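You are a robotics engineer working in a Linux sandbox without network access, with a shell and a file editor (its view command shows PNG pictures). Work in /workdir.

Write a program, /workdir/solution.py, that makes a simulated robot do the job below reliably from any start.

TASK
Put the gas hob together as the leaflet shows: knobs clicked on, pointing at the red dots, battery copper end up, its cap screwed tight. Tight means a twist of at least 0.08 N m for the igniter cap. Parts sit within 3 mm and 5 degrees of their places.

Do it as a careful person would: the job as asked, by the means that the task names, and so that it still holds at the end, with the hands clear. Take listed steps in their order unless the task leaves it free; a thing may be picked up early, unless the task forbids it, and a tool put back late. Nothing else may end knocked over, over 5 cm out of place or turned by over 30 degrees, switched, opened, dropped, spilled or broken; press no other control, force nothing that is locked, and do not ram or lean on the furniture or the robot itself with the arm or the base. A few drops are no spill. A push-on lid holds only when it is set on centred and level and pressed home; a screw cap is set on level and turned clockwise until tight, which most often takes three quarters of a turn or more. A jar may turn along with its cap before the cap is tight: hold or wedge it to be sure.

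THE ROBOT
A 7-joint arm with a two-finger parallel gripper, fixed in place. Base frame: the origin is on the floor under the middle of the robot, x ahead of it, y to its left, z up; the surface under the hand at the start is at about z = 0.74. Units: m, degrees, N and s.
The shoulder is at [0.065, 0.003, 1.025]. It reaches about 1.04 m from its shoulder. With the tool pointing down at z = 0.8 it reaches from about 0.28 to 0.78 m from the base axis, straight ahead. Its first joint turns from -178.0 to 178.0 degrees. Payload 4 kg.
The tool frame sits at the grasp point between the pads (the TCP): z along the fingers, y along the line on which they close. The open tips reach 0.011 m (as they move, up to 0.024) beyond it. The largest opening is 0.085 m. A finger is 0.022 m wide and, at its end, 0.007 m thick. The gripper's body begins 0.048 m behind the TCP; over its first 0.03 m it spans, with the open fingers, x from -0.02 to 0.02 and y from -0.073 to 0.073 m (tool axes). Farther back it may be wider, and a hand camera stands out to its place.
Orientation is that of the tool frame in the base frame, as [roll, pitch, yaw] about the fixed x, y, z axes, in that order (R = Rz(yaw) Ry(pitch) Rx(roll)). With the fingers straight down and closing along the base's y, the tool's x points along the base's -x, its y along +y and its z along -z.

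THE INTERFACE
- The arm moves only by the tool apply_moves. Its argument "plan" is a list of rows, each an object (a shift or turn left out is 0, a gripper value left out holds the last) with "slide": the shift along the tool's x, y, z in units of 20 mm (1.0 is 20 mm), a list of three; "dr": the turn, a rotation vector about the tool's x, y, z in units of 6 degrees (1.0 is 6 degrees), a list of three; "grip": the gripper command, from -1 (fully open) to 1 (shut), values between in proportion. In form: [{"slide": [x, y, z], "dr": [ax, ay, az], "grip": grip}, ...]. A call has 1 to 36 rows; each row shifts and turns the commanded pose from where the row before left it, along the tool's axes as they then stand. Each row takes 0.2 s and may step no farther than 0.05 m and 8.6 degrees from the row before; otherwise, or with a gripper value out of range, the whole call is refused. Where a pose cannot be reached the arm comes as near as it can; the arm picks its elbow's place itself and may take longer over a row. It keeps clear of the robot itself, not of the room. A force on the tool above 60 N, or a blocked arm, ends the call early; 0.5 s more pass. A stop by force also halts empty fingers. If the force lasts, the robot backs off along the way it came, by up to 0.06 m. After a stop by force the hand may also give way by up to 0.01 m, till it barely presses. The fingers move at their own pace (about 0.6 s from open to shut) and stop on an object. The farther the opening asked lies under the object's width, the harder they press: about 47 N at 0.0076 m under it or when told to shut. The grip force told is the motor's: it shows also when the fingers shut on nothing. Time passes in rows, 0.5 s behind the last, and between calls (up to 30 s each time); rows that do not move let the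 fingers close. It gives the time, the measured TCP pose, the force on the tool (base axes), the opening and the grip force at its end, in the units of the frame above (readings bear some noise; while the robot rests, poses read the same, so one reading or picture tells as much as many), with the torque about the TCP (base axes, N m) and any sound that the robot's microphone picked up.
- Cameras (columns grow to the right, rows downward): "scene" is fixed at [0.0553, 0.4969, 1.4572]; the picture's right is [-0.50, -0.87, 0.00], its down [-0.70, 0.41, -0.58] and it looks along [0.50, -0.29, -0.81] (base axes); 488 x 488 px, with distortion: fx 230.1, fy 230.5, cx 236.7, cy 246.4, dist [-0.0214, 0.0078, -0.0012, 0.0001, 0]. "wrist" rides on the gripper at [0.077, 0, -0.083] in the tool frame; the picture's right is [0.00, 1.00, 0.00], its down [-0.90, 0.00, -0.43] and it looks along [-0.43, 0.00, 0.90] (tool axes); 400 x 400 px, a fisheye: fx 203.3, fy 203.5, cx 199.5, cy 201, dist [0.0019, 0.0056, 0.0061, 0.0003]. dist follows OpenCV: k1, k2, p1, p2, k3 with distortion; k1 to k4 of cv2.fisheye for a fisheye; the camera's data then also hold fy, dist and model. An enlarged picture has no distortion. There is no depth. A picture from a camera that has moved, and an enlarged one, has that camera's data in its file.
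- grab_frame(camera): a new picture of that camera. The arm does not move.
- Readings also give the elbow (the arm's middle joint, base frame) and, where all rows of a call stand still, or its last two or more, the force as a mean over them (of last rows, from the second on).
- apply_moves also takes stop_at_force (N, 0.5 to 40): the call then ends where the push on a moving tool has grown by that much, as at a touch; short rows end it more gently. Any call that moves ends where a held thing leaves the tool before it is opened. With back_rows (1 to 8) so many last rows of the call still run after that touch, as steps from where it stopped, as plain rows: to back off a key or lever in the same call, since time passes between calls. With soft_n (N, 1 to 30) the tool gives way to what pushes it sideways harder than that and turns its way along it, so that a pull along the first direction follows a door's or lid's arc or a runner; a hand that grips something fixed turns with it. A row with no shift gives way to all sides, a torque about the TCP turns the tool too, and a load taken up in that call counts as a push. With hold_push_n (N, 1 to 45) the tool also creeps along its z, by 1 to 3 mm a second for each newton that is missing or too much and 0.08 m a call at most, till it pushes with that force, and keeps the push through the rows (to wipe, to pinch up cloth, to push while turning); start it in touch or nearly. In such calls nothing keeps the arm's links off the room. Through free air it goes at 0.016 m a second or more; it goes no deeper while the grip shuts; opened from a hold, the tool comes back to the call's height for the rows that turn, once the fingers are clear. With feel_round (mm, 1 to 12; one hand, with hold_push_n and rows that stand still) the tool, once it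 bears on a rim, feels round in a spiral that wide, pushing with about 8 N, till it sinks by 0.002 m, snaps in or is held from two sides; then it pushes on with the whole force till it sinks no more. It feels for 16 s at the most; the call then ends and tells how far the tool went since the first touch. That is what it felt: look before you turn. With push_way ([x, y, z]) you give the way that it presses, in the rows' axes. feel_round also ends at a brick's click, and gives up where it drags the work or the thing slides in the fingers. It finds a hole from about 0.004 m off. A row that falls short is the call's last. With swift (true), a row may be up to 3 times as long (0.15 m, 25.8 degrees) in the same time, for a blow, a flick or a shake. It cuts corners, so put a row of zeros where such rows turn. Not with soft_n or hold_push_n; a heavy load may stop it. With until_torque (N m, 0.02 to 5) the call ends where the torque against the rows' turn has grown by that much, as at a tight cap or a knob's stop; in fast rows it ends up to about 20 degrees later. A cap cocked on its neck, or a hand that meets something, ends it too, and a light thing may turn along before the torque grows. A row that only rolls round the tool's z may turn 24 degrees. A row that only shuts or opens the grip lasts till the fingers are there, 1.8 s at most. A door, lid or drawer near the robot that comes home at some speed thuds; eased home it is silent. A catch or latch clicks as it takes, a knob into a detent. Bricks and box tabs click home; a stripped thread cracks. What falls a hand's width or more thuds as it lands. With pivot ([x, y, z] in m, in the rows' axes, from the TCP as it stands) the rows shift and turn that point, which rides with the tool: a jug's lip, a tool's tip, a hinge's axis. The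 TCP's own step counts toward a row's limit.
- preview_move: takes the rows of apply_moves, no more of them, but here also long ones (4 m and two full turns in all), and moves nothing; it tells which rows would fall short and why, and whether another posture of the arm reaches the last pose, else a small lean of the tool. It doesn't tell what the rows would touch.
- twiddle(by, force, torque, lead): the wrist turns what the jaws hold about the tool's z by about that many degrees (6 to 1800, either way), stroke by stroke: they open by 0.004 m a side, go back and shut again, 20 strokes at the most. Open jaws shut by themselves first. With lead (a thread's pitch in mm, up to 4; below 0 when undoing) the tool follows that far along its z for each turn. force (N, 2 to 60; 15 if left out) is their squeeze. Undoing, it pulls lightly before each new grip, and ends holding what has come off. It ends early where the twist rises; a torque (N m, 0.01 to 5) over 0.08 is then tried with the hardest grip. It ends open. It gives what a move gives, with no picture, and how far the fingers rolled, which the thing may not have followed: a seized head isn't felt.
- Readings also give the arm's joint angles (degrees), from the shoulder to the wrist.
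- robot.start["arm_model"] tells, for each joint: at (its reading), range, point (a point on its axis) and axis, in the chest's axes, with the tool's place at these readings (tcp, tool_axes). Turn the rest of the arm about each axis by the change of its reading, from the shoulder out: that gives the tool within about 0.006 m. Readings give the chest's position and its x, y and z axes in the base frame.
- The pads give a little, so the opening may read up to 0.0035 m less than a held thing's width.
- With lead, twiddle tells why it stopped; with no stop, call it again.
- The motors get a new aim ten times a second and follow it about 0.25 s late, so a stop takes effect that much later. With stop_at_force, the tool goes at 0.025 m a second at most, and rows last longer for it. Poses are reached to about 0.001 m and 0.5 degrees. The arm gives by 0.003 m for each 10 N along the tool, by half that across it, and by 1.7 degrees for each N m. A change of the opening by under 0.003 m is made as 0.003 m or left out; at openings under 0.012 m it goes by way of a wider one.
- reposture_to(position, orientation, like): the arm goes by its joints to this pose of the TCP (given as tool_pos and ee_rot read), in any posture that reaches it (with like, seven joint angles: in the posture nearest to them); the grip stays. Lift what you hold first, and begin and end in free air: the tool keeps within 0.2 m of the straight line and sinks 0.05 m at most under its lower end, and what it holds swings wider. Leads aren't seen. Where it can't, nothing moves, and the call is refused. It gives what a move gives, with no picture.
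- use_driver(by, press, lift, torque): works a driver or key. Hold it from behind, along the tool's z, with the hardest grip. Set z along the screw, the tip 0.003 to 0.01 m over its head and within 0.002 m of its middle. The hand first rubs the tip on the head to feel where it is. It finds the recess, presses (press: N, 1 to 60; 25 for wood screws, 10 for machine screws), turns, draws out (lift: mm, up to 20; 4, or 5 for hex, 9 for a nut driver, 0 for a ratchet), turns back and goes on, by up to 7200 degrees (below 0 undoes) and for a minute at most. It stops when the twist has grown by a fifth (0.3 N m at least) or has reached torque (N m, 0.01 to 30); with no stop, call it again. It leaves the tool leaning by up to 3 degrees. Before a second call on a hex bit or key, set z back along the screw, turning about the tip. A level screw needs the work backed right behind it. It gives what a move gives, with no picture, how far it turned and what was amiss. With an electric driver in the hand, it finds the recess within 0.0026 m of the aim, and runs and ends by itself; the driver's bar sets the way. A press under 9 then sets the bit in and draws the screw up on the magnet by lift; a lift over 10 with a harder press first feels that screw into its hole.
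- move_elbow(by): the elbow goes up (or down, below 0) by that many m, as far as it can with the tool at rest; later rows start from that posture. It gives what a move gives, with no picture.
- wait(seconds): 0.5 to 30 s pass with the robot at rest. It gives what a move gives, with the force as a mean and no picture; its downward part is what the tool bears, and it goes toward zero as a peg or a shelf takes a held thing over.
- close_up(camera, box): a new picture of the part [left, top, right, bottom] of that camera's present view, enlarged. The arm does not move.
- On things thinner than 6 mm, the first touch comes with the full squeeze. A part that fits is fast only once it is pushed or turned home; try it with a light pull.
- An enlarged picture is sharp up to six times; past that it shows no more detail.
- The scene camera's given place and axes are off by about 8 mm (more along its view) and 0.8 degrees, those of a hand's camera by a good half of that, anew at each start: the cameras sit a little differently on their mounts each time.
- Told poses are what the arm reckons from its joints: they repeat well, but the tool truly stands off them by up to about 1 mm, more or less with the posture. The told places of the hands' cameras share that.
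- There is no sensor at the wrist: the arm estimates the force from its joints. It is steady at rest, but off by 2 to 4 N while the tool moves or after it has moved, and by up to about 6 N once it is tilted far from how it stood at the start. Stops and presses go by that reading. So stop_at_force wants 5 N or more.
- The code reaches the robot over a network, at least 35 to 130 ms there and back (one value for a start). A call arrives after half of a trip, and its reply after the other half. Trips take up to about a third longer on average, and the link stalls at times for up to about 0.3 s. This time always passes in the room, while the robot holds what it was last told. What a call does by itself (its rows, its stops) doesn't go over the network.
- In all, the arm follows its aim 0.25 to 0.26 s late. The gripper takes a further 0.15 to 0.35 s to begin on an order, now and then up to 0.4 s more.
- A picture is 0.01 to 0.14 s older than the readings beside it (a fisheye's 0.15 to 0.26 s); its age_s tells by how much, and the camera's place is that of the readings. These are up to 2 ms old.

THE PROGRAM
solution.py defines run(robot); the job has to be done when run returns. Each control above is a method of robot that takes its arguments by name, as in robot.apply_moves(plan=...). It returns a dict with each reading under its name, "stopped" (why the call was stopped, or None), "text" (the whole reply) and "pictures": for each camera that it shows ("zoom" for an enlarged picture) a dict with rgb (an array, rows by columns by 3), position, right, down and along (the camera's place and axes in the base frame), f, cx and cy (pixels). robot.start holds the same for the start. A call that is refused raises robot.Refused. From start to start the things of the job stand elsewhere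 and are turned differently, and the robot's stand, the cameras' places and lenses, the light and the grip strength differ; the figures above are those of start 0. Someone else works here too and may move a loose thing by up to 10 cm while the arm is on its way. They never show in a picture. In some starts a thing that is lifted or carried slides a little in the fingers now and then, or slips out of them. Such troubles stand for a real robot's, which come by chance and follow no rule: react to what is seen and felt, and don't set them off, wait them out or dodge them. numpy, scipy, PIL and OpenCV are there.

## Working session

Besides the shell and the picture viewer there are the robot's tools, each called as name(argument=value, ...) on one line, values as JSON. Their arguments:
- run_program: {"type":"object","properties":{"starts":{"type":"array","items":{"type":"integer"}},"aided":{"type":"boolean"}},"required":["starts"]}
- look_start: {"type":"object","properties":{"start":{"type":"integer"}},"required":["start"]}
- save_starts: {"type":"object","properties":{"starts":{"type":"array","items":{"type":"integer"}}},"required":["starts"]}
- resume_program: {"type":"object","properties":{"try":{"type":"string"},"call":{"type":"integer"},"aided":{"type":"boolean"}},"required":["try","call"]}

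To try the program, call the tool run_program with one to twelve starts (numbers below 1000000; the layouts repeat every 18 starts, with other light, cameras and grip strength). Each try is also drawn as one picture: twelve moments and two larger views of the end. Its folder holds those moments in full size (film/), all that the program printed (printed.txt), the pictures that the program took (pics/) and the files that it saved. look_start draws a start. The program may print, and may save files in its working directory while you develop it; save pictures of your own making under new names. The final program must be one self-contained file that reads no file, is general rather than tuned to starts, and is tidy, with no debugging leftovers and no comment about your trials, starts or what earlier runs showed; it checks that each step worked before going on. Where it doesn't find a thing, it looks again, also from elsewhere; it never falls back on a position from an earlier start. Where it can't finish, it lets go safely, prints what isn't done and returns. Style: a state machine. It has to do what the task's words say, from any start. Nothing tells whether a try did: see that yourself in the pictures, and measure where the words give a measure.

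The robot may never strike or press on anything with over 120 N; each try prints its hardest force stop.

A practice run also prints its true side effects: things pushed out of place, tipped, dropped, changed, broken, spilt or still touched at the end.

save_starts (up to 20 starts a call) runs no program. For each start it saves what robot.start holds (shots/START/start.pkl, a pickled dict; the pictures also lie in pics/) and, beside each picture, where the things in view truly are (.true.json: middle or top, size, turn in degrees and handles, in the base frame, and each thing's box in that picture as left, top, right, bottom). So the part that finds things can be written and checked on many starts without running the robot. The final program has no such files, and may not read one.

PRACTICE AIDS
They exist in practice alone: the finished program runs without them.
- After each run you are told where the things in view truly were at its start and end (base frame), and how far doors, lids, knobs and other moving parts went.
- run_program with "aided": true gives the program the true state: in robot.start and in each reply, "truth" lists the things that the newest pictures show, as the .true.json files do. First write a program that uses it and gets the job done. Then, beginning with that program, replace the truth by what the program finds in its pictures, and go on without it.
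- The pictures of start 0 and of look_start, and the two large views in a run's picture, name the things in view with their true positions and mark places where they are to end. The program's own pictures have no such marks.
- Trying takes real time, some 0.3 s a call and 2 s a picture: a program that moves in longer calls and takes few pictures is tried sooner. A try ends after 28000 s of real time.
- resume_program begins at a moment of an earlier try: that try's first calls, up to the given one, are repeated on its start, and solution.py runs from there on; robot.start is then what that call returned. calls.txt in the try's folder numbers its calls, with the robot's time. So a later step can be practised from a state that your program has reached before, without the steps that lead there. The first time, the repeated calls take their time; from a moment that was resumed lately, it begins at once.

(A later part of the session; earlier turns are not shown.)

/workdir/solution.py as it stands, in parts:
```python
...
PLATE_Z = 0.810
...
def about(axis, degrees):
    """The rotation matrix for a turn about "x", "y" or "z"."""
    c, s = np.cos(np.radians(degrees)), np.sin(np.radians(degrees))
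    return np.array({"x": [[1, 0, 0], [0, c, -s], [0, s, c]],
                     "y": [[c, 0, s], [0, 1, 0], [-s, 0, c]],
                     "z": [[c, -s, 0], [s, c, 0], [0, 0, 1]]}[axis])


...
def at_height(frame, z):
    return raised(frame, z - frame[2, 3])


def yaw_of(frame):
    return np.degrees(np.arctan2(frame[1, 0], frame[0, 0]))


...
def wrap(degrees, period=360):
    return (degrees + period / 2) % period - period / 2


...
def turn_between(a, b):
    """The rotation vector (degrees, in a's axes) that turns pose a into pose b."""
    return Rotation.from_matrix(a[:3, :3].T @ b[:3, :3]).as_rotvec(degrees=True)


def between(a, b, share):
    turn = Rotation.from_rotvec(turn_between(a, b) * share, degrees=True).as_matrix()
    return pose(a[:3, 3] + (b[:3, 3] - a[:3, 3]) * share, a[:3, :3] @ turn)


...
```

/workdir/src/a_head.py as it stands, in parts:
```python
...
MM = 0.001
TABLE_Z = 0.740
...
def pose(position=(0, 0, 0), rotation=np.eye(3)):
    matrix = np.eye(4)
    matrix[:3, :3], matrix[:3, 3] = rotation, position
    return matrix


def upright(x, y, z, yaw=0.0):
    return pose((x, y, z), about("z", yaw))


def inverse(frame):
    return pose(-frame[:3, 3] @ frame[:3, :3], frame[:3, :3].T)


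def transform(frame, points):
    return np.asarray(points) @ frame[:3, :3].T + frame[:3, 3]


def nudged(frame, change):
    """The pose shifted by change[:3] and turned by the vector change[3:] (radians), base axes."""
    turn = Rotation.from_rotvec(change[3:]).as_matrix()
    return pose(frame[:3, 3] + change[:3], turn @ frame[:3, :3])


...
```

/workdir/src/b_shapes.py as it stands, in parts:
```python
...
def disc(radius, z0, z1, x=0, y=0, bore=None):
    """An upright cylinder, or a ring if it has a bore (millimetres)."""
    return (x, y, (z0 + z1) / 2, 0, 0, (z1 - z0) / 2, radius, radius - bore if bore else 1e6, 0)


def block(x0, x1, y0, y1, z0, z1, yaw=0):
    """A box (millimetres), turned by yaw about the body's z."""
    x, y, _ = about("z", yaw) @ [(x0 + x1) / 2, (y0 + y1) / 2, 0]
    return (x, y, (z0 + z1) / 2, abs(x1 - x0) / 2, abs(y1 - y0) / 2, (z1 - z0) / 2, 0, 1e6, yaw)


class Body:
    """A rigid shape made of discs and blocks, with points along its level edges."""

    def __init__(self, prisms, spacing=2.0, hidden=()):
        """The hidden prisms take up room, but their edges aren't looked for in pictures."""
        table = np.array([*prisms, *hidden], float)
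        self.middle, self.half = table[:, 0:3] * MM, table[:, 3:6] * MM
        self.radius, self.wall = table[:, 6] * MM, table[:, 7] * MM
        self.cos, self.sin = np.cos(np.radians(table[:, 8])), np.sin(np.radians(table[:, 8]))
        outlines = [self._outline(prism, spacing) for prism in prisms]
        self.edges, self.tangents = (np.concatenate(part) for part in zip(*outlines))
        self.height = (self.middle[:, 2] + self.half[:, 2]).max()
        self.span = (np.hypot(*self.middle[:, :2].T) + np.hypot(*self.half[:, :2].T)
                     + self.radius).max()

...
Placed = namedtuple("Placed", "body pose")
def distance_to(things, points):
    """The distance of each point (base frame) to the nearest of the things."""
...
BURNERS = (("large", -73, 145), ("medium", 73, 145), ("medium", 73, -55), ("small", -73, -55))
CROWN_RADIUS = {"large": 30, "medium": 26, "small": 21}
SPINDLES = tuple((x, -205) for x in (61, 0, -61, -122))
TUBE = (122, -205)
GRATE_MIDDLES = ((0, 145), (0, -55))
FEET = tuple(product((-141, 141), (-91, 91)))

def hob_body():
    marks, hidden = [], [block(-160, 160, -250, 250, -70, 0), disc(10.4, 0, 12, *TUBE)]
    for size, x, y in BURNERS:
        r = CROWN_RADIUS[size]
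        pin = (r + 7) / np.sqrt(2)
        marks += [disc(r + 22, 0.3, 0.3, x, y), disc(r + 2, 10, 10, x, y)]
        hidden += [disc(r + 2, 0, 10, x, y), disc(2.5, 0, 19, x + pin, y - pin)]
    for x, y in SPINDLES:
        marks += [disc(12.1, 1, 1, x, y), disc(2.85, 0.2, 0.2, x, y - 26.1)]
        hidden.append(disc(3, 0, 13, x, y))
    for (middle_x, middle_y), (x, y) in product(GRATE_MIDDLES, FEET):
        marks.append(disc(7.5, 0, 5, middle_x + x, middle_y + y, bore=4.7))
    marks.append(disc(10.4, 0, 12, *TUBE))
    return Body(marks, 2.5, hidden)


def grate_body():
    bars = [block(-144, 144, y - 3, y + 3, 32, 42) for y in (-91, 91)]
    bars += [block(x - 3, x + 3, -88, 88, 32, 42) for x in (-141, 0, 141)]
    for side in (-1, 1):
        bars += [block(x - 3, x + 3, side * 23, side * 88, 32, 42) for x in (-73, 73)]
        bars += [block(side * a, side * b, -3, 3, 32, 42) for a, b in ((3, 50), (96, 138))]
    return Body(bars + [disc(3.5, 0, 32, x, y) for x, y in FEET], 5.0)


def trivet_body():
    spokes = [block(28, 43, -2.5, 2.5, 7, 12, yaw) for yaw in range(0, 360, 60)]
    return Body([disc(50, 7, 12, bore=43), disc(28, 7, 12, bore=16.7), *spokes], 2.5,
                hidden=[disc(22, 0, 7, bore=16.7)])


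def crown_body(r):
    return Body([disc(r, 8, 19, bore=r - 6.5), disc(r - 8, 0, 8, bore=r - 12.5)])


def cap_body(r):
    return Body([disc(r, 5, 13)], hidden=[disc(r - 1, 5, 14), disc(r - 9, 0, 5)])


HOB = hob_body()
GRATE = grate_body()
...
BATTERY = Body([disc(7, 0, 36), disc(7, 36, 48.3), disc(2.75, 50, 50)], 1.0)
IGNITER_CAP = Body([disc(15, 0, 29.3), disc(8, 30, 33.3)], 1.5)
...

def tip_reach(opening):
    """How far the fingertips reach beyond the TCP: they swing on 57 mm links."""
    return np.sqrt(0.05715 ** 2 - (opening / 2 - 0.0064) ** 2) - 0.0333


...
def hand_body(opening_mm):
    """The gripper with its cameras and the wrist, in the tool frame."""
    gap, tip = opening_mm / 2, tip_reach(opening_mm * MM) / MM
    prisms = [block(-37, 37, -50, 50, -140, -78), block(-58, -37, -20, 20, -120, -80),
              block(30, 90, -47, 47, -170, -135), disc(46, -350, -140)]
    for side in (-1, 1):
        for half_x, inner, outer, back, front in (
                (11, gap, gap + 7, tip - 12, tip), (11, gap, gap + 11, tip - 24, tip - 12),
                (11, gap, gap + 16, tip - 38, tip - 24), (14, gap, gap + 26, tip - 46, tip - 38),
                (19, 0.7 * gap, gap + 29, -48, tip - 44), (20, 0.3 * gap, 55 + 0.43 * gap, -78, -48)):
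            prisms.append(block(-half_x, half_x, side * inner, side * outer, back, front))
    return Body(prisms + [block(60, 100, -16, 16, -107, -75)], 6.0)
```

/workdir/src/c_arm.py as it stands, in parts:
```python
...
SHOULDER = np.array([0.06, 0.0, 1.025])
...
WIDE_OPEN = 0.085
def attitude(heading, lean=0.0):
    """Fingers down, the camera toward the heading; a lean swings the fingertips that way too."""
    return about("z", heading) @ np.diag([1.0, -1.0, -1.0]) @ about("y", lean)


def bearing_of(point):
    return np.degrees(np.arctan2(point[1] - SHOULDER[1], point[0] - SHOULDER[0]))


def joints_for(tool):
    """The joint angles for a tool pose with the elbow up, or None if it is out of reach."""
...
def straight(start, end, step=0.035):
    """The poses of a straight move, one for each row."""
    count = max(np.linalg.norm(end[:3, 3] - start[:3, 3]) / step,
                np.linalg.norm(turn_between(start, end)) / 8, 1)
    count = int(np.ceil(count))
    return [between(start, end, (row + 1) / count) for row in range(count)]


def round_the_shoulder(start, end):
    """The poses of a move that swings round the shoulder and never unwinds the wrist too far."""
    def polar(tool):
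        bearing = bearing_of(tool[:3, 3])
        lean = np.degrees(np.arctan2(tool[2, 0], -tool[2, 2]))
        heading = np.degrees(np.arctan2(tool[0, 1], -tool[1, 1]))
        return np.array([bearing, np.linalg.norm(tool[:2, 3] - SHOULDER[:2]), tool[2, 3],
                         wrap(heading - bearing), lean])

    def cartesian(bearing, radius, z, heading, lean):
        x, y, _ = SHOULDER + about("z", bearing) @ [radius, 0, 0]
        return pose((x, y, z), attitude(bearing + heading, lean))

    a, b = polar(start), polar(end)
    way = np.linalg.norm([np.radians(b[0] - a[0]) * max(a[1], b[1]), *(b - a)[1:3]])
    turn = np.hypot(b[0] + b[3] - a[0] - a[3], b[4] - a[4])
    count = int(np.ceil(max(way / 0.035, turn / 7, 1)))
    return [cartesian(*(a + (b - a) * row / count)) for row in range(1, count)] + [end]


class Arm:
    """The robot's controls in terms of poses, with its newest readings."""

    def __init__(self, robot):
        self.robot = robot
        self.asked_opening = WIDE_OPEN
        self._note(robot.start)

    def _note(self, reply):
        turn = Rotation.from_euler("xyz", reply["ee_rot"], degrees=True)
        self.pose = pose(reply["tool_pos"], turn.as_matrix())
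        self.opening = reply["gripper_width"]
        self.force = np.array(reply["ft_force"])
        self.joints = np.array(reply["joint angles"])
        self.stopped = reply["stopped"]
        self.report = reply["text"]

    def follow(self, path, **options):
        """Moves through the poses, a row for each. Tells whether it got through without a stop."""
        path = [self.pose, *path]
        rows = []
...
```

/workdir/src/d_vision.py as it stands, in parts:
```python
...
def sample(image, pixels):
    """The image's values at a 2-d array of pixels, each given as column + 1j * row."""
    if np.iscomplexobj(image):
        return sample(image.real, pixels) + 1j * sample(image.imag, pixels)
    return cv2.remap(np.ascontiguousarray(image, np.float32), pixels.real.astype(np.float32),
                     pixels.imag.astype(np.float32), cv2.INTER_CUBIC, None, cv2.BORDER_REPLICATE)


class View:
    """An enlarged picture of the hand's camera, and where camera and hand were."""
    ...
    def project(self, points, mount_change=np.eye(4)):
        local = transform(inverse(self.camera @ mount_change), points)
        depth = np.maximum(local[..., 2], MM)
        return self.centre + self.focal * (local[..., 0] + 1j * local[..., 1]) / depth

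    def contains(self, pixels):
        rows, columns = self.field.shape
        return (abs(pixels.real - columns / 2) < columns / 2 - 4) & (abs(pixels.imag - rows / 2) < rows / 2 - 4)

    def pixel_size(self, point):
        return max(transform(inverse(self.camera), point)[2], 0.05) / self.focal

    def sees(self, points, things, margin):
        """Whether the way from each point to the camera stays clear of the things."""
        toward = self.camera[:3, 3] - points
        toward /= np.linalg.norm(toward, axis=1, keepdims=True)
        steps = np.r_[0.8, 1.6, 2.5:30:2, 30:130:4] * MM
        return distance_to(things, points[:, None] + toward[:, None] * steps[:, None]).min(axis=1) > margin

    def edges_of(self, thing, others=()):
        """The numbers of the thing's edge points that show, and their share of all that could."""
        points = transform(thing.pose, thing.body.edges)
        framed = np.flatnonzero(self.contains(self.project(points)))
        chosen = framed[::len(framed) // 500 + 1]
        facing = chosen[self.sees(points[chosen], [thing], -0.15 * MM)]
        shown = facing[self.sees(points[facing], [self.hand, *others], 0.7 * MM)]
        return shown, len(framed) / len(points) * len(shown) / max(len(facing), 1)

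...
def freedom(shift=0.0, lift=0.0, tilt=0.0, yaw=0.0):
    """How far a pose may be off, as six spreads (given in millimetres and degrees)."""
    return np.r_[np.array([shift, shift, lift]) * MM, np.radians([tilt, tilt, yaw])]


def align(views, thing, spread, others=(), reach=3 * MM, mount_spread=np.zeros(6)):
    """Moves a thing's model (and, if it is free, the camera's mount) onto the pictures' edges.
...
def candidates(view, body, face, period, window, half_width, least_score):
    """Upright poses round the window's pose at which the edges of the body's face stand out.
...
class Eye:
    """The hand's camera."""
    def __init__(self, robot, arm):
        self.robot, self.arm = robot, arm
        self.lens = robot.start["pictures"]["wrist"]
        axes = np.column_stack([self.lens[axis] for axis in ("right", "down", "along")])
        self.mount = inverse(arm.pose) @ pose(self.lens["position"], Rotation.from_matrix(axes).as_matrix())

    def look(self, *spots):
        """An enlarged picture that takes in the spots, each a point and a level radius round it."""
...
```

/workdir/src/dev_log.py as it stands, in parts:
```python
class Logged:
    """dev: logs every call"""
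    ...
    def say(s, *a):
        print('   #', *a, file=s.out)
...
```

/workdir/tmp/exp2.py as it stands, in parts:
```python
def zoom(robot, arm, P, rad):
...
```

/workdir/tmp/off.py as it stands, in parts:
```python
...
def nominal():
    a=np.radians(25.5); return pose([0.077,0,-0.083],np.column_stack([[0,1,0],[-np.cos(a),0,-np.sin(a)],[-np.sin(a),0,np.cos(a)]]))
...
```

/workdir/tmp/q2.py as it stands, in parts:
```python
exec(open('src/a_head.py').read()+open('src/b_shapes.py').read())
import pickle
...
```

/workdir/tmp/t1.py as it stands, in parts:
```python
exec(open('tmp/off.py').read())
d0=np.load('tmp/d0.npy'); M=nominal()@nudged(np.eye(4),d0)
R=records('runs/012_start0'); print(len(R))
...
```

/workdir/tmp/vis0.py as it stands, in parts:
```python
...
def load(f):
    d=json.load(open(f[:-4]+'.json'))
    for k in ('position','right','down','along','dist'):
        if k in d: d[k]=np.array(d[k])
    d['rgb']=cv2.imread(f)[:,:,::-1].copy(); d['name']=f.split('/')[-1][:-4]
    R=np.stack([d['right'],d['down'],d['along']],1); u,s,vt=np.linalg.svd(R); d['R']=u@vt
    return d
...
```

View /workdir/tmp/m.png

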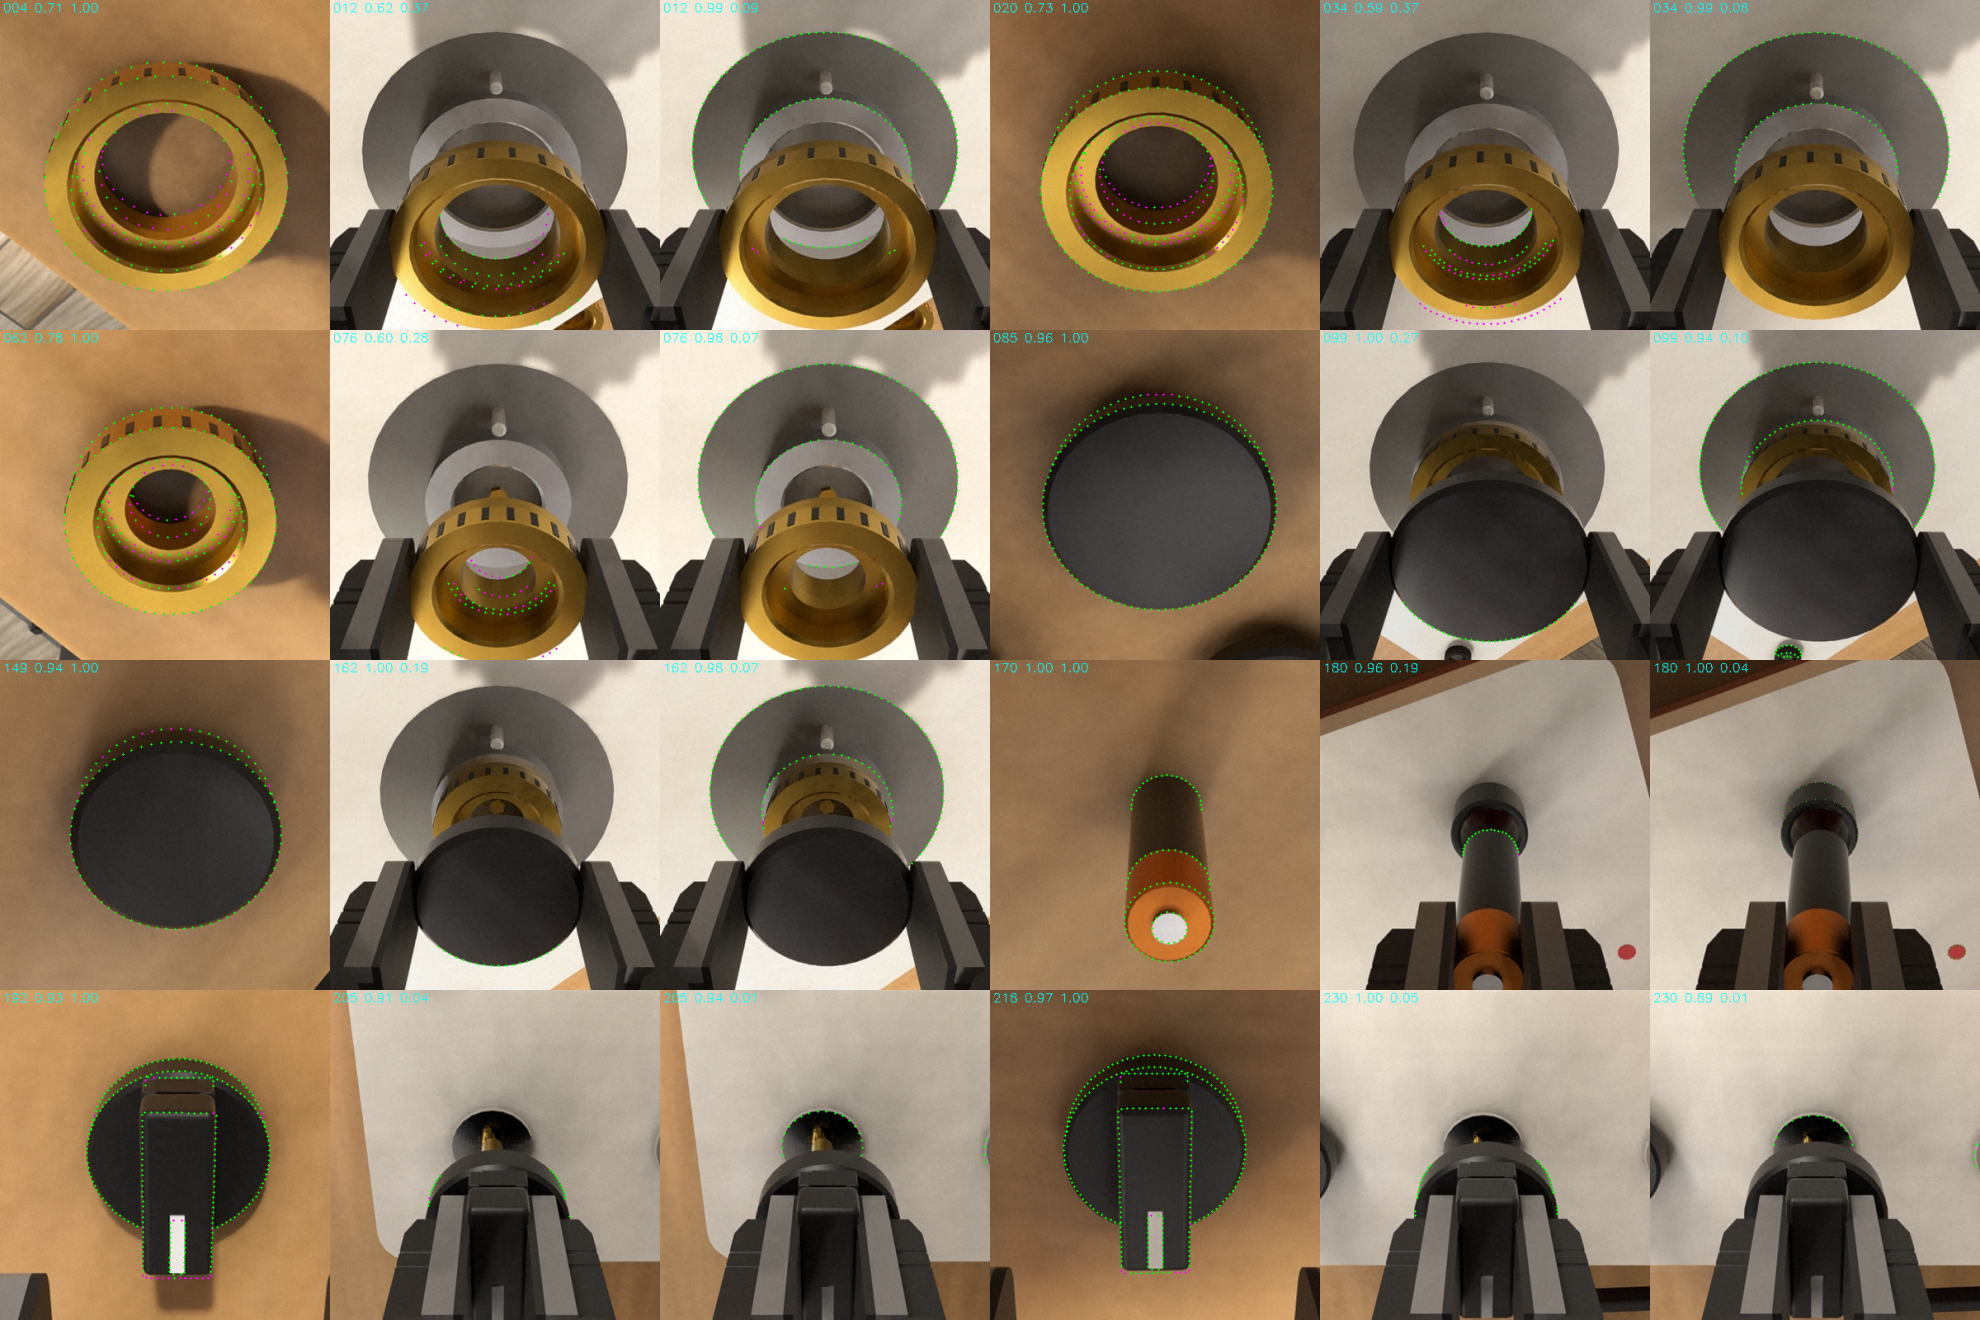

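```bash
cd /workdir && python3 - <<'E'
s=open('src/d_vision.py').read()
old=s[s.index('        toward = self.camera[:3, 3] - points'):s.index('    def edges_of')]
new='''        toward = self.camera[:3, 3] - points
        lengths = np.linalg.norm(toward, axis=1, keepdims=True)
        shares = np.minimum(np.r_[0.8, 1.6, 2.5:30:2, 30:130:4] * MM, lengths - 0.03) / lengths
        return distance_to(things, points[:, None] + toward[:, None] * shares[..., None]).min(axis=1) > margin

'''
s=s.replace(old,new); open('src/d_vision.py','w').write(s)
E
cat > tmp/t2.py <<'E'
exec(open('tmp/off.py').read())
d0=np.load('tmp/d0.npy')
def old_view(f):
    d=json.load(open(f)); d['rgb']=cv2.imread(f[:-5]+'.png')[:,:,::-1]
    C=pose(d['position'],Rotation.from_matrix(np.column_stack([d['right'],d['down'],d['along']])).as_matrix())
    v=View(d,C@nudged(np.eye(4),d0),Placed(hand_body(85),C@inverse(nominal()))); v.name=f[5:8]+os.path.basename(f)[:3]; return v
vs=[old_view(f) for r in ('006','007','010','012','013') for f in sorted(glob.glob(f'runs/{r}_start0/pics/*zoom.json')) if r<'012' or os.path.basename(f)[:3] in ('004','020','043','062','085','107','127','149','170','192','218','244','315')]
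parts=[('crownL',Body([disc(30,19,19)],1.5),(0.282,0.378)),('crownM',Body([disc(26,19,19)],1.5),(0.375,0.481)),('crownS',Body([disc(21,19,19)],1.5),(0.281,0.263)),
 ('capL',cap_body(31),(0.407,-0.358)),('capM',cap_body(27),(0.327,-0.368)),('igniter',IGNITER_CAP,(0.5845,-0.4905)),('trivet',Body([disc(50,12,12,bore=43)]),(0.483,-0.5455)),('knob',Body([disc(17,0,6.3)],1),(0.354,0.626)),('battery',BATTERY,(0.39,-0.442))]
ims=[]
for name,b,xy in parts:
    R=np.arange(0,56,0.1)*MM if name=='trivet' else np.arange(0,34,0.1)*MM
    Z=np.arange(-2,b.height/MM+6,0.1)*MM; acc=np.zeros((len(Z),len(R))); n=0
    for v in vs:
        t=Placed(b,upright(*xy,TABLE_Z))
        if not v.contains(v.project(transform(t.pose,b.edges))).all() or v.pixel_size(t.pose[:3,3])>0.45*MM: continue
        f=align([v],t,freedom(2,0.3))
        if f.support<0.6: continue
        n+=1
        for a in np.arange(0,6.28,0.1):
            u=np.array([np.cos(a),np.sin(a),0]); P=f.pose[:3,3]+R[None,:,None]*u+Z[:,None,None]*np.array([0,0,1])
            px=v.project(P); tg=v.project(P+np.array([-u[1],u[0],0])*1e-4)-px; tg/=abs(tg)
            s=np.sqrt(np.maximum((sample(v.field,px)*(1j*tg).conj()**2).real,0)); acc+=s/(s+0.05)
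    acc/=63*max(n,1); g=ndimage.gaussian_filter(acc,1)
    pk=np.argwhere((g==ndimage.maximum_filter(g,9))&(g>0.45*g.max()))
    print(name,n,[(round(R[j]/MM,1),round(Z[i]/MM,1),round(g[i,j],2)) for i,j in sorted(map(tuple,pk),key=lambda c:-g[c])[:10]].__repr__().replace('np.float64',''))
E
python3 tmp/t2.py
```

```text
crownL 7 [((30.0), (19.0), (0.74)), ((18.4), (12.1), (0.7)), ((23.4), (18.0), (0.7)), ((24.5), (19.0), (0.65)), ((18.3), (0.5), (0.54)), ((23.1), (20.2), (0.42)), ((17.3), (9.4), (0.4)), ((31.5), (11.7), (0.38)), ((30.3), (8.7), (0.38)), ((27.1), (4.0), (0.37))]
crownM 1 [((14.3), (12.0), (0.85)), ((19.4), (17.9), (0.79)), ((20.4), (19.0), (0.78)), ((26.0), (19.0), (0.77)), ((13.7), (1.5), (0.62)), ((18.0), (12.0), (0.58)), ((12.0), (4.9), (0.53)), ((15.4), (15.8), (0.53)), ((16.3), (8.3), (0.51)), ((26.0), (8.0), (0.5))]
crownS 3 [((9.4), (12.0), (0.78)), ((14.4), (18.1), (0.73)), ((21.0), (19.0), (0.73)), ((15.4), (19.1), (0.68)), ((9.3), (0.6), (0.55)), ((15.7), (16.0), (0.49)), ((22.0), (11.2), (0.46)), ((14.0), (21.5), (0.45)), ((9.8), (6.9), (0.44)), ((8.9), (18.4), (0.43))]
capL 4 [((30.9), (12.5), (0.77)), ((29.2), (14.5), (0.7))]
capM 3 [((26.9), (13.0), (0.75)), ((25.1), (14.7), (0.63)), ((27.3), (7.3), (0.38))]
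igniter 5 [((8.1), (33.0), (0.81)), ((8.4), (31.9), (0.79)), ((15.0), (29.3), (0.76)), ((14.0), (30.6), (0.55)), ((6.5), (34.7), (0.49))]
trivet 2 [((16.8), (11.8), (0.84)), ((50.0), (11.9), (0.78)), ((43.9), (11.9), (0.71)), ((28.0), (11.9), (0.68)), ((43.6), (8.1), (0.38))]
knob 6 [((17.0), (6.6), (0.55)), ((16.2), (8.0), (0.44)), ((17.0), (-0.4), (0.43))]
battery 5 [((2.8), (50.3), (0.85)), ((7.0), (48.3), (0.7)), ((6.6), (49.0), (0.7)), ((7.0), (35.7), (0.49)), ((7.0), (0.3), (0.43))]
```

```bash
cd /workdir && python3 - <<'E'
s=open('src/b_shapes.py').read()
s=s.replace('''def block(x0''','''def circle(radius, z, x=0, y=0):
    return disc(radius, z, z, x, y)


def block(x0''',1)
s=s.replace('''    def __init__(self, prisms, spacing=2.0, hidden=()):
        """The hidden prisms take up room, but their edges aren't looked for in pictures."""
        table = np.array([*prisms, *hidden], float)''','''    def __init__(self, prisms, marks=None, spacing=2.0):
        """The marks, where given, are the prisms whose edges show in pictures."""
        table = np.array(prisms, float)''')
s=s.replace("for prism in prisms]\n        self.edges","for prism in marks or prisms]\n        self.edges")
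a=s.index('def hob_body'); b=s.index('def tip_reach')
s=s[:a]+'''def hob_body():
    prisms, marks = [block(-160, 160, -250, 250, -70, 0), disc(10.4, 0, 12, *TUBE, bore=7.6)], []
    for size, x, y in BURNERS:
        r = CROWN_RADIUS[size]
        pin = (r + 7) / np.sqrt(2)
        prisms += [disc(r + 2, 0, 10, x, y, bore=r - 7.3), disc(2.5, 0, 19, x + pin, y - pin)]
        marks += [circle(r + 22, 0.3, x, y), circle(r + 2, 10, x, y)]
    for x, y in SPINDLES:
        prisms.append(disc(3, 0, 13, x, y))
        marks += [circle(12.1, 1, x, y), circle(2.85, 0.2, x, y - 26.1)]
    cups = [disc(7.5, 0, 5, x + dx, y + dy, bore=4.7) for (x, y), (dx, dy) in product(GRATE_MIDDLES, FEET)]
    return Body(prisms + cups, [*marks, *cups, disc(10.4, 0, 12, *TUBE)], 2.5)


def grate_body():
    bars = [block(-144, 144, y - 3, y + 3, 32, 42) for y in (-91, 91)]
    bars += [block(x - 3, x + 3, -88, 88, 32, 42) for x in (-141, 0, 141)]
    for side in (-1, 1):
        bars += [block(x - 3, x + 3, side * 23, side * 88, 32, 42) for x in (-73, 73)]
        bars += [block(side * a, side * b, -3, 3, 32, 42) for a, b in ((3, 50), (96, 138))]
    return Body(bars + [disc(3.5, 0, 32, x, y) for x, y in FEET], spacing=5.0)


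def trivet_body():
    plate = [disc(50, 7, 12, bore=43.9), disc(28, 7, 12, bore=16.8)]
    plate += [block(28, 44, -2.5, 2.5, 7, 12, yaw) for yaw in range(0, 360, 60)]
    return Body([*plate, disc(22, 0, 7, bore=16.8)], plate, 2.5)


def crown_body(r):
    bore = r - 11.65
    return Body([disc(r, 12, 19, bore=r - 6.6), disc(r, 8, 12, bore=bore), disc(r - 8, 0, 8, bore=bore)],
                [disc(r, 8.3, 19), circle(r - 5.6, 19), circle(r - 6.6, 18), disc(bore, 0.4, 12)])


def cap_body(r):
    return Body([disc(r, 6, 12.7), disc(r - 1.6, 6, 14), disc(r - 9, 0, 6)],
                [disc(r, 7.3, 12.7), circle(r - 1.6, 14)], 1.5)


HOB = hob_body()
GRATE = grate_body()
TRIVET = trivet_body()
BATTERY = Body([disc(7, 0.3, 35.8), disc(7, 35.8, 48.4), circle(2.8, 50.2)], spacing=1.0)
IGNITER_CAP = Body([disc(15, 0.5, 29.3), circle(8.1, 33), disc(8.1, 29.3, 33)], spacing=1.5)
KNOB = Body([disc(17, 0.2, 6.6), block(-15.7, 15.7, -6, 6, 7, 22.7), block(3, 15, -1.3, 1.3, 23, 23)],
            spacing=1.0)


'''+s[b:]
s=s.replace("IGNITER_CAP = Body([disc(15, 0.5, 29.3), circle(8.1, 33), disc(8.1, 29.3, 33)], spacing=1.5)","IGNITER_CAP = Body([disc(15, 0.5, 29.3), disc(8.1, 30, 33)], spacing=1.5)")
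s=s.replace("-107, -75)], 6.0)","-107, -75)], spacing=6.0)")
open('src/b_shapes.py','w').write(s)
E
python3 tmp/t1.py
```

```text
57
0.02s table [ 0.5  0.8 -0.5] 0.0 held [ 0.7 -0.9 28.6] [ 0.4 -0.  28.2] [ 0.3 -0.  28.4] tilt 0.2 0.2 hob [ 0.   0.4 -0.1]
0.02s table [-0.3 -0.4 -0.7] 0.0 held [-0.2  0.1 30.9] [ 0.2 -0.  30.5] [ 0.4 -0.  33.2] tilt 0.1 1.0 hob [-0.3  0.3  1. ]
0.01s table [ 0.6 -0.6 -0.5] 0.0 held [-0.4  0.6 31.3] [-0.8  0.  30.5] [-1.   0.  30.7] tilt 0.3 0.1 hob [-1.4  0.3 -0.1]
0.02s table [-0.5 -0.6 -1.1] 0.0 held [-0.7  0.9 25.7] [-1.5  0.  25.3] [-1.6  0.  25.4] tilt 0.4 0.3 hob [-0.8 -0.1 -0.2]
0.01s table [-0.8 -1.3 -0.3] 0.0 held [ 1.  1. 28.] [ 0.3  0.  28.1] [ 0.5  0.1 28.5] tilt 0.2 0.2 hob [-0.7 -0.1 -0.1]
0.01s table [-1.5 -0.6 -0.1] 0.0 held [-0.4  1.7 61.2] [-0.8  0.9 61.4] [-0.5  0.9 60.9] tilt 0.9 1.2 hob [-0.5 -0.3  0.2]
0.02s table [ 1.6  0.9 -0.4] -63.7 held [-0.2  1.7 33. ] [-1.6 -0.  33.6] [-1.4 -0.  33.6] tilt 0.6 0.6 hob [-1.2 -0.6 -0.4]
0.02s table [1.  0.5 0.4] -179.8 held [ 0.6 -0.1 33.1] [ 0.7 -0.1 33.9] [ 0.5 -0.1 34.1] tilt 1.8 1.2 hob [-1.1 -1.4 -0.2]
```

View /workdir/tmp/m.png

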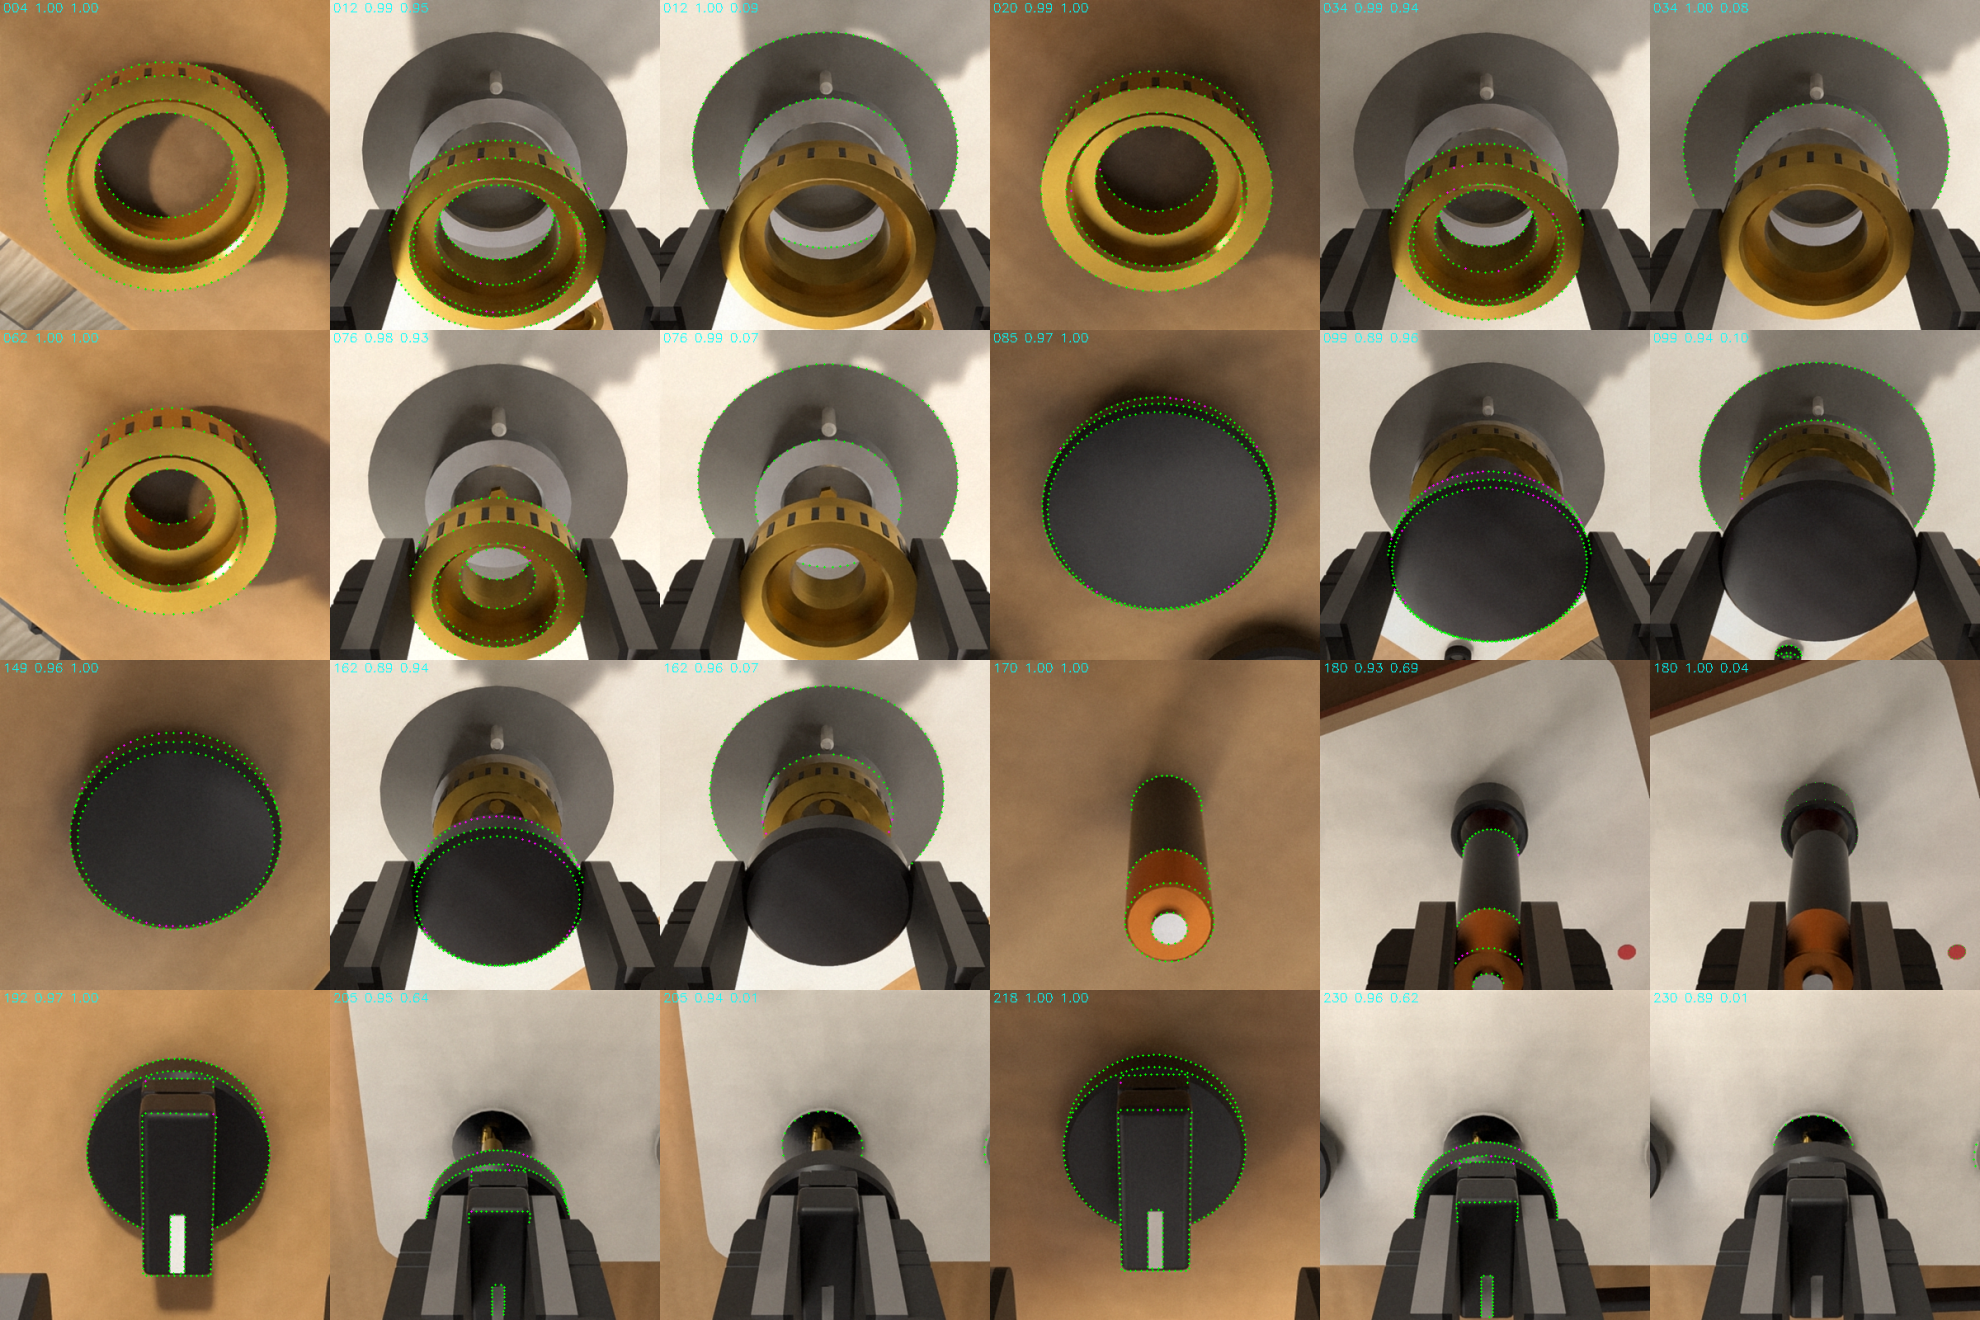

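```bash
cd /workdir
python3 - <<'E'
s=open('src/c_arm.py').read()
a=s.index('def round_the_shoulder')
s=s[:a]+'''def round_the_shoulder(start, end):
    """The poses of a swing round the shoulder. It draws in early and reaches out late."""
    def polar(tool):
        bearing = bearing_of(tool[:3, 3])
        heading = np.degrees(np.arctan2(tool[0, 1], -tool[1, 1]))
        lean = np.degrees(np.arctan2(tool[2, 0], -tool[2, 2]))
        return np.array([bearing, wrap(heading - bearing), tool[2, 3], lean,
                         np.linalg.norm(tool[:2, 3] - SHOULDER[:2])])

    a, b = polar(start), polar(end)
    poses = []
    for share in np.linspace(0, 1, 201)[1:-1]:
        outward = share ** 4 if b[4] > a[4] else 1 - (1 - share) ** 4
        bearing, heading, z, lean, radius = a + (b - a) * [share, share, share, outward, outward]
        x, y, _ = SHOULDER + about("z", bearing) @ [radius, 0, 0]
        poses.append(pose((x, y, z), attitude(bearing + heading, lean)))
    kept = [start]
    for tool, following in zip(poses, poses[1:] + [end]):
        if len(straight(kept[-1], following)) > 1:
            kept.append(tool)
    return kept[1:] + [end]


class Arm:
    """The robot's controls in terms of poses, with its newest readings.

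    Rows count from the commanded pose, which isn't told; "aim" keeps track of it.
    """

    def __init__(self, robot):
        self.robot = robot
        self.asked_opening = WIDE_OPEN
        self.heard = ""
        self._note(robot.start)

    def _note(self, reply, aim=None):
        turn = Rotation.from_euler("xyz", reply["ee_rot"], degrees=True)
        self.pose = pose(reply["tool_pos"], turn.as_matrix())
        self.opening = reply["gripper_width"]
        self.force = np.array(reply["ft_force"])
        self.joints = np.array(reply["joint angles"])
        self.stopped = reply["stopped"]
        self.heard += f" {reply.get('heard', '')}"
        reached = aim is not None and np.linalg.norm((aim - self.pose)[:3, 3]) < 3 * MM
        self.aim = between(aim, self.pose, 0.3) if reached else self.pose

    def follow(self, waypoints, step=0.035, rest=2, **options):
        """Goes straight from pose to pose. Tells whether it got through without a stop."""
        path = [self.aim]
        for waypoint in waypoints:
            path += straight(path[-1], waypoint, step)
        path += [path[-1]] * rest
        rows = [{"slide": ((b - a)[:3, 3] @ a[:3, :3] / 0.02).tolist(),
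                 "dr": (turn_between(a, b) / 6).tolist(),
                 "grip": 1 - 2 * self.asked_opening / WIDE_OPEN} for a, b in zip(path, path[1:])]
        for first in range(0, len(rows), 36):
            self._note(self.robot.apply_moves(plan=rows[first:first + 36], **options), path[-1])
            if self.stopped:
                return False
        return True

    def travel(self, goal, height):
        """Rises to the height, swings over and comes down on the goal."""
        start, end = (at_height(tool, max(tool[2, 3], height)) for tool in (self.aim, goal))
        return self.follow([start, *round_the_shoulder(start, end), goal])

    def lower(self, goal):
        """Lines up over the goal and comes down gently. Tells whether it touched something."""
        return not self.follow([at_height(goal, self.aim[2, 3]), goal], 3 * MM, 0, stop_at_force=6)

    def set_opening(self, opening):
        self.asked_opening = float(np.clip(opening, 0, WIDE_OPEN))
        self.follow([], rest=3)

    def reposture(self, tool):
        """Goes to the pose by the joints, with the elbow up."""
        angles = Rotation.from_matrix(tool[:3, :3]).as_euler("xyz", degrees=True)
        self._note(self.robot.reposture_to(position=tool[:3, 3].tolist(), orientation=angles.tolist(),
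                                           like=joints_for(tool).tolist()), tool)
'''
open('src/c_arm.py','w').write(s)
E
cat > tmp/exp3.py <<'E'


def viewpoint(point):
    radius = np.linalg.norm(point[:2] - SHOULDER[:2]); bearing = bearing_of(point)
    x, y, _ = SHOULDER + about("z", bearing) @ [np.clip(radius - 0.03, 0.33, 0.6), 0, 0]
    return pose((x, y, 1.08), attitude(bearing, np.interp(radius, [0.3, 0.8], [0, 22])))

def run(robot):
    import time
    robot = Logged(robot); arm = Arm(robot); eye = Eye(robot, arm)
    mid = np.array([0.5, 0, PLATE_Z])
    arm.reposture(viewpoint(mid)); robot.tag = 'hob'
    v = eye.look((mid, 0.36)); t = time.time()
    fits = [align([v], Placed(HOB, c), freedom(5, 8, 1, 2), reach=6 * MM) for c in candidates(v, HOB, 0.3 * MM, 360, pose(mid), 0.45, 0.3)]
    robot.say([(f.pose[:3, 3], round(yaw_of(f.pose), 1), round(f.support, 2), round(f.shown, 2)) for f in fits], time.time() - t)
    f = max(fits, key=lambda f: f.support * f.shown); hob = upright(*f.pose[:2, 3], PLATE_Z, yaw_of(f.pose))
    views = []; robot.tag = 'cal'
    c = transform(hob, [0, 0.03, 0])
    for heading, lean, z in ((0, 15, 0.99), (-80, 10, 0.91), (0, 0, 0.89), (80, 10, 0.91)):
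        arm.travel(pose((c[0], c[1], z), attitude(bearing_of(c) + heading, lean)), 0.9)
        views.append(eye.look((c, 0.2 if z > 0.95 else 0.15)))
    for reach in (10, 3):
        f = align(views, Placed(HOB, hob), freedom(5, 0, 0, 1), reach=reach * MM, mount_spread=freedom(6, 10, 1, 1))
        hob = f.pose; eye.mount = eye.mount @ f.mount_change
        for v in views: v.camera = v.camera @ f.mount_change
        robot.say('cal', hob[:3, 3], round(yaw_of(hob), 2), round(f.support, 2), f.mount_change[:3, 3] * 1000, turn_between(np.eye(4), f.mount_change))
    np.savez('cal.npz', hob=hob, mount=eye.mount)
    robot.tag = 'tile'
    for x, y in ((-250, 120), (-150, 370), (-150, 600), (130, 600), (130, 370), (-250, -120), (-150, -370), (-150, -600), (130, -600), (130, -370)):
        p = transform(hob, [x * MM, y * MM, TABLE_Z - PLATE_Z])
        arm.travel(viewpoint(p), 1.08); eye.look((p, 0.19))
E
cat src/[a-d]_*.py src/dev_log.py tmp/exp3.py > solution.py
```

```text
(no output)
```

run_program(starts=[0,7])

```text
start 0: the program ran to its end; ended at 54 s after 30 calls; force stops 0; side effects: none; picture: runs/014_start0/film.png
truly, at the start (base frame, m): large burner crown middle [0.282, 0.378, 0.749], turned 8.0 degrees; large burner cap middle [0.407, -0.358, 0.747], turned -2.0 degrees; medium burner crown middle [0.375, 0.481, 0.749], turned 31.0 degrees; medium burner cap middle [0.371, -0.261, 0.747], turned 2.0 degrees; small burner crown middle [0.281, 0.263, 0.749], turned -128.0 degrees; small burner cap middle [0.287, -0.296, 0.747], turned -7.0 degrees; medium burner crown middle [0.388, 0.379, 0.749], turned -96.0 degrees; medium burner cap middle [0.327, -0.368, 0.747], turned -99.0 degrees; pan grate middle [0.611,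 0.427, 0.761], turned -92.0 degrees; pan grate middle [0.611, -0.332, 0.761], turned -87.0 degrees; coffee pot trivet middle [0.484, -0.545, 0.746], turned -70.0 degrees; igniter battery middle [0.39, -0.442, 0.765], turned 93.0 degrees; hob knob middle [0.275, 0.599, 0.751], turned -63.0 degrees; hob knob middle [0.354, 0.626, 0.751], turned -180.0 degrees; hob knob middle [0.537, 0.69, 0.751], turned -9.0 degrees; hob knob middle [0.599, 0.582, 0.751], turned 147.0 degrees
truly, at the end (base frame, m): large burner crown middle [0.282, 0.378, 0.749], turned 8.0 degrees; large burner cap middle [0.407, -0.358, 0.747], turned -2.0 degrees; medium burner crown middle [0.375, 0.481, 0.749], turned 31.0 degrees; medium burner cap middle [0.371, -0.261, 0.747], turned 2.0 degrees; small burner crown middle [0.281, 0.263, 0.749], turned -128.0 degrees; small burner cap middle [0.287, -0.296, 0.747], turned -7.0 degrees; medium burner crown middle [0.388, 0.379, 0.749], turned -96.0 degrees; medium burner cap middle [0.327, -0.368, 0.747], turned -99.0 degrees; pan grate middle [0.611, 0.427, 0.761], turned -92.0 degrees; pan grate middle [0.611, -0.332, 0.761], turned -87.0 degrees; coffee pot trivet middle [0.484, -0.545, 0.746], turned -70.0 degrees; igniter battery middle [0.39, -0.442, 0.765], turned 93.0 degrees; hob knob middle [0.275, 0.599, 0.751], turned -63.0 degrees; hob knob middle [0.354, 0.626, 0.751], turned -180.0 degrees; hob knob middle [0.537, 0.69, 0.751], turned -9.0 degrees; hob knob middle [0.599, 0.582, 0.751], turned 147.0 degrees

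start 7: the program ran to its end; ended at 55 s after 30 calls; force stops 0; side effects: none; picture: runs/014_start7/film.png
truly, at the start (base frame, m): large burner crown middle [0.438, 0.412, 0.749], turned -52.0 degrees; large burner cap middle [0.414, -0.517, 0.747], turned -86.0 degrees; medium burner crown middle [0.339, 0.468, 0.749], turned -11.0 degrees; medium burner cap middle [0.407, -0.43, 0.747], turned -97.0 degrees; small burner crown middle [0.225, 0.075, 0.749], turned 76.0 degrees; small burner cap middle [0.242, -0.367, 0.747], turned -91.0 degrees; medium burner crown middle [0.327, 0.241, 0.749], turned 163.0 degrees; medium burner cap middle [0.278, -0.457, 0.747], turned -162.0 degrees; pan grate middle [0.65, 0.366, 0.761], turned 166.0 degrees; pan grate middle [0.641, -0.487, 0.761], turned -83.0 degrees; coffee pot trivet middle [0.335, -0.69, 0.746], turned 87.0 degrees; hob knob middle [0.27, 0.352, 0.751], turned -102.0 degrees; hob knob middle [0.407, 0.21, 0.751], turned -70.0 degrees; hob knob middle [0.393, 0.539, 0.751], turned 58.0 degrees; hob knob middle [0.414, 0.302, 0.751], turned 154.0 degrees; igniter cap middle [0.506, -0.681, 0.757], turned 91.0 degrees
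truly, at the end (base frame, m): large burner crown middle [0.438, 0.412, 0.749], turned -52.0 degrees; large burner cap middle [0.414, -0.517, 0.747], turned -86.0 degrees; medium burner crown middle [0.339, 0.468, 0.749], turned -11.0 degrees; medium burner cap middle [0.407, -0.43, 0.747], turned -97.0 degrees; small burner crown middle [0.225, 0.075, 0.749], turned 76.0 degrees; small burner cap middle [0.242, -0.367, 0.747], turned -91.0 degrees; medium burner crown middle [0.327, 0.241, 0.749], turned 163.0 degrees; medium burner cap middle [0.278, -0.457, 0.747], turned -162.0 degrees; pan grate middle [0.65, 0.366, 0.761], turned 166.0 degrees; pan grate middle [0.641, -0.487, 0.761], turned -83.0 degrees; coffee pot trivet middle [0.335, -0.69, 0.746], turned 87.0 degrees; igniter battery middle [0.322, -0.544, 0.765], turned -104.0 degrees; hob knob middle [0.27, 0.352, 0.751], turned -102.0 degrees; hob knob middle [0.393, 0.539, 0.751], turned 58.0 degrees; hob knob middle [0.414, 0.302, 0.751], turned 154.0 degrees; igniter cap middle [0.506, -0.681, 0.757], turned 91.0 degrees
```

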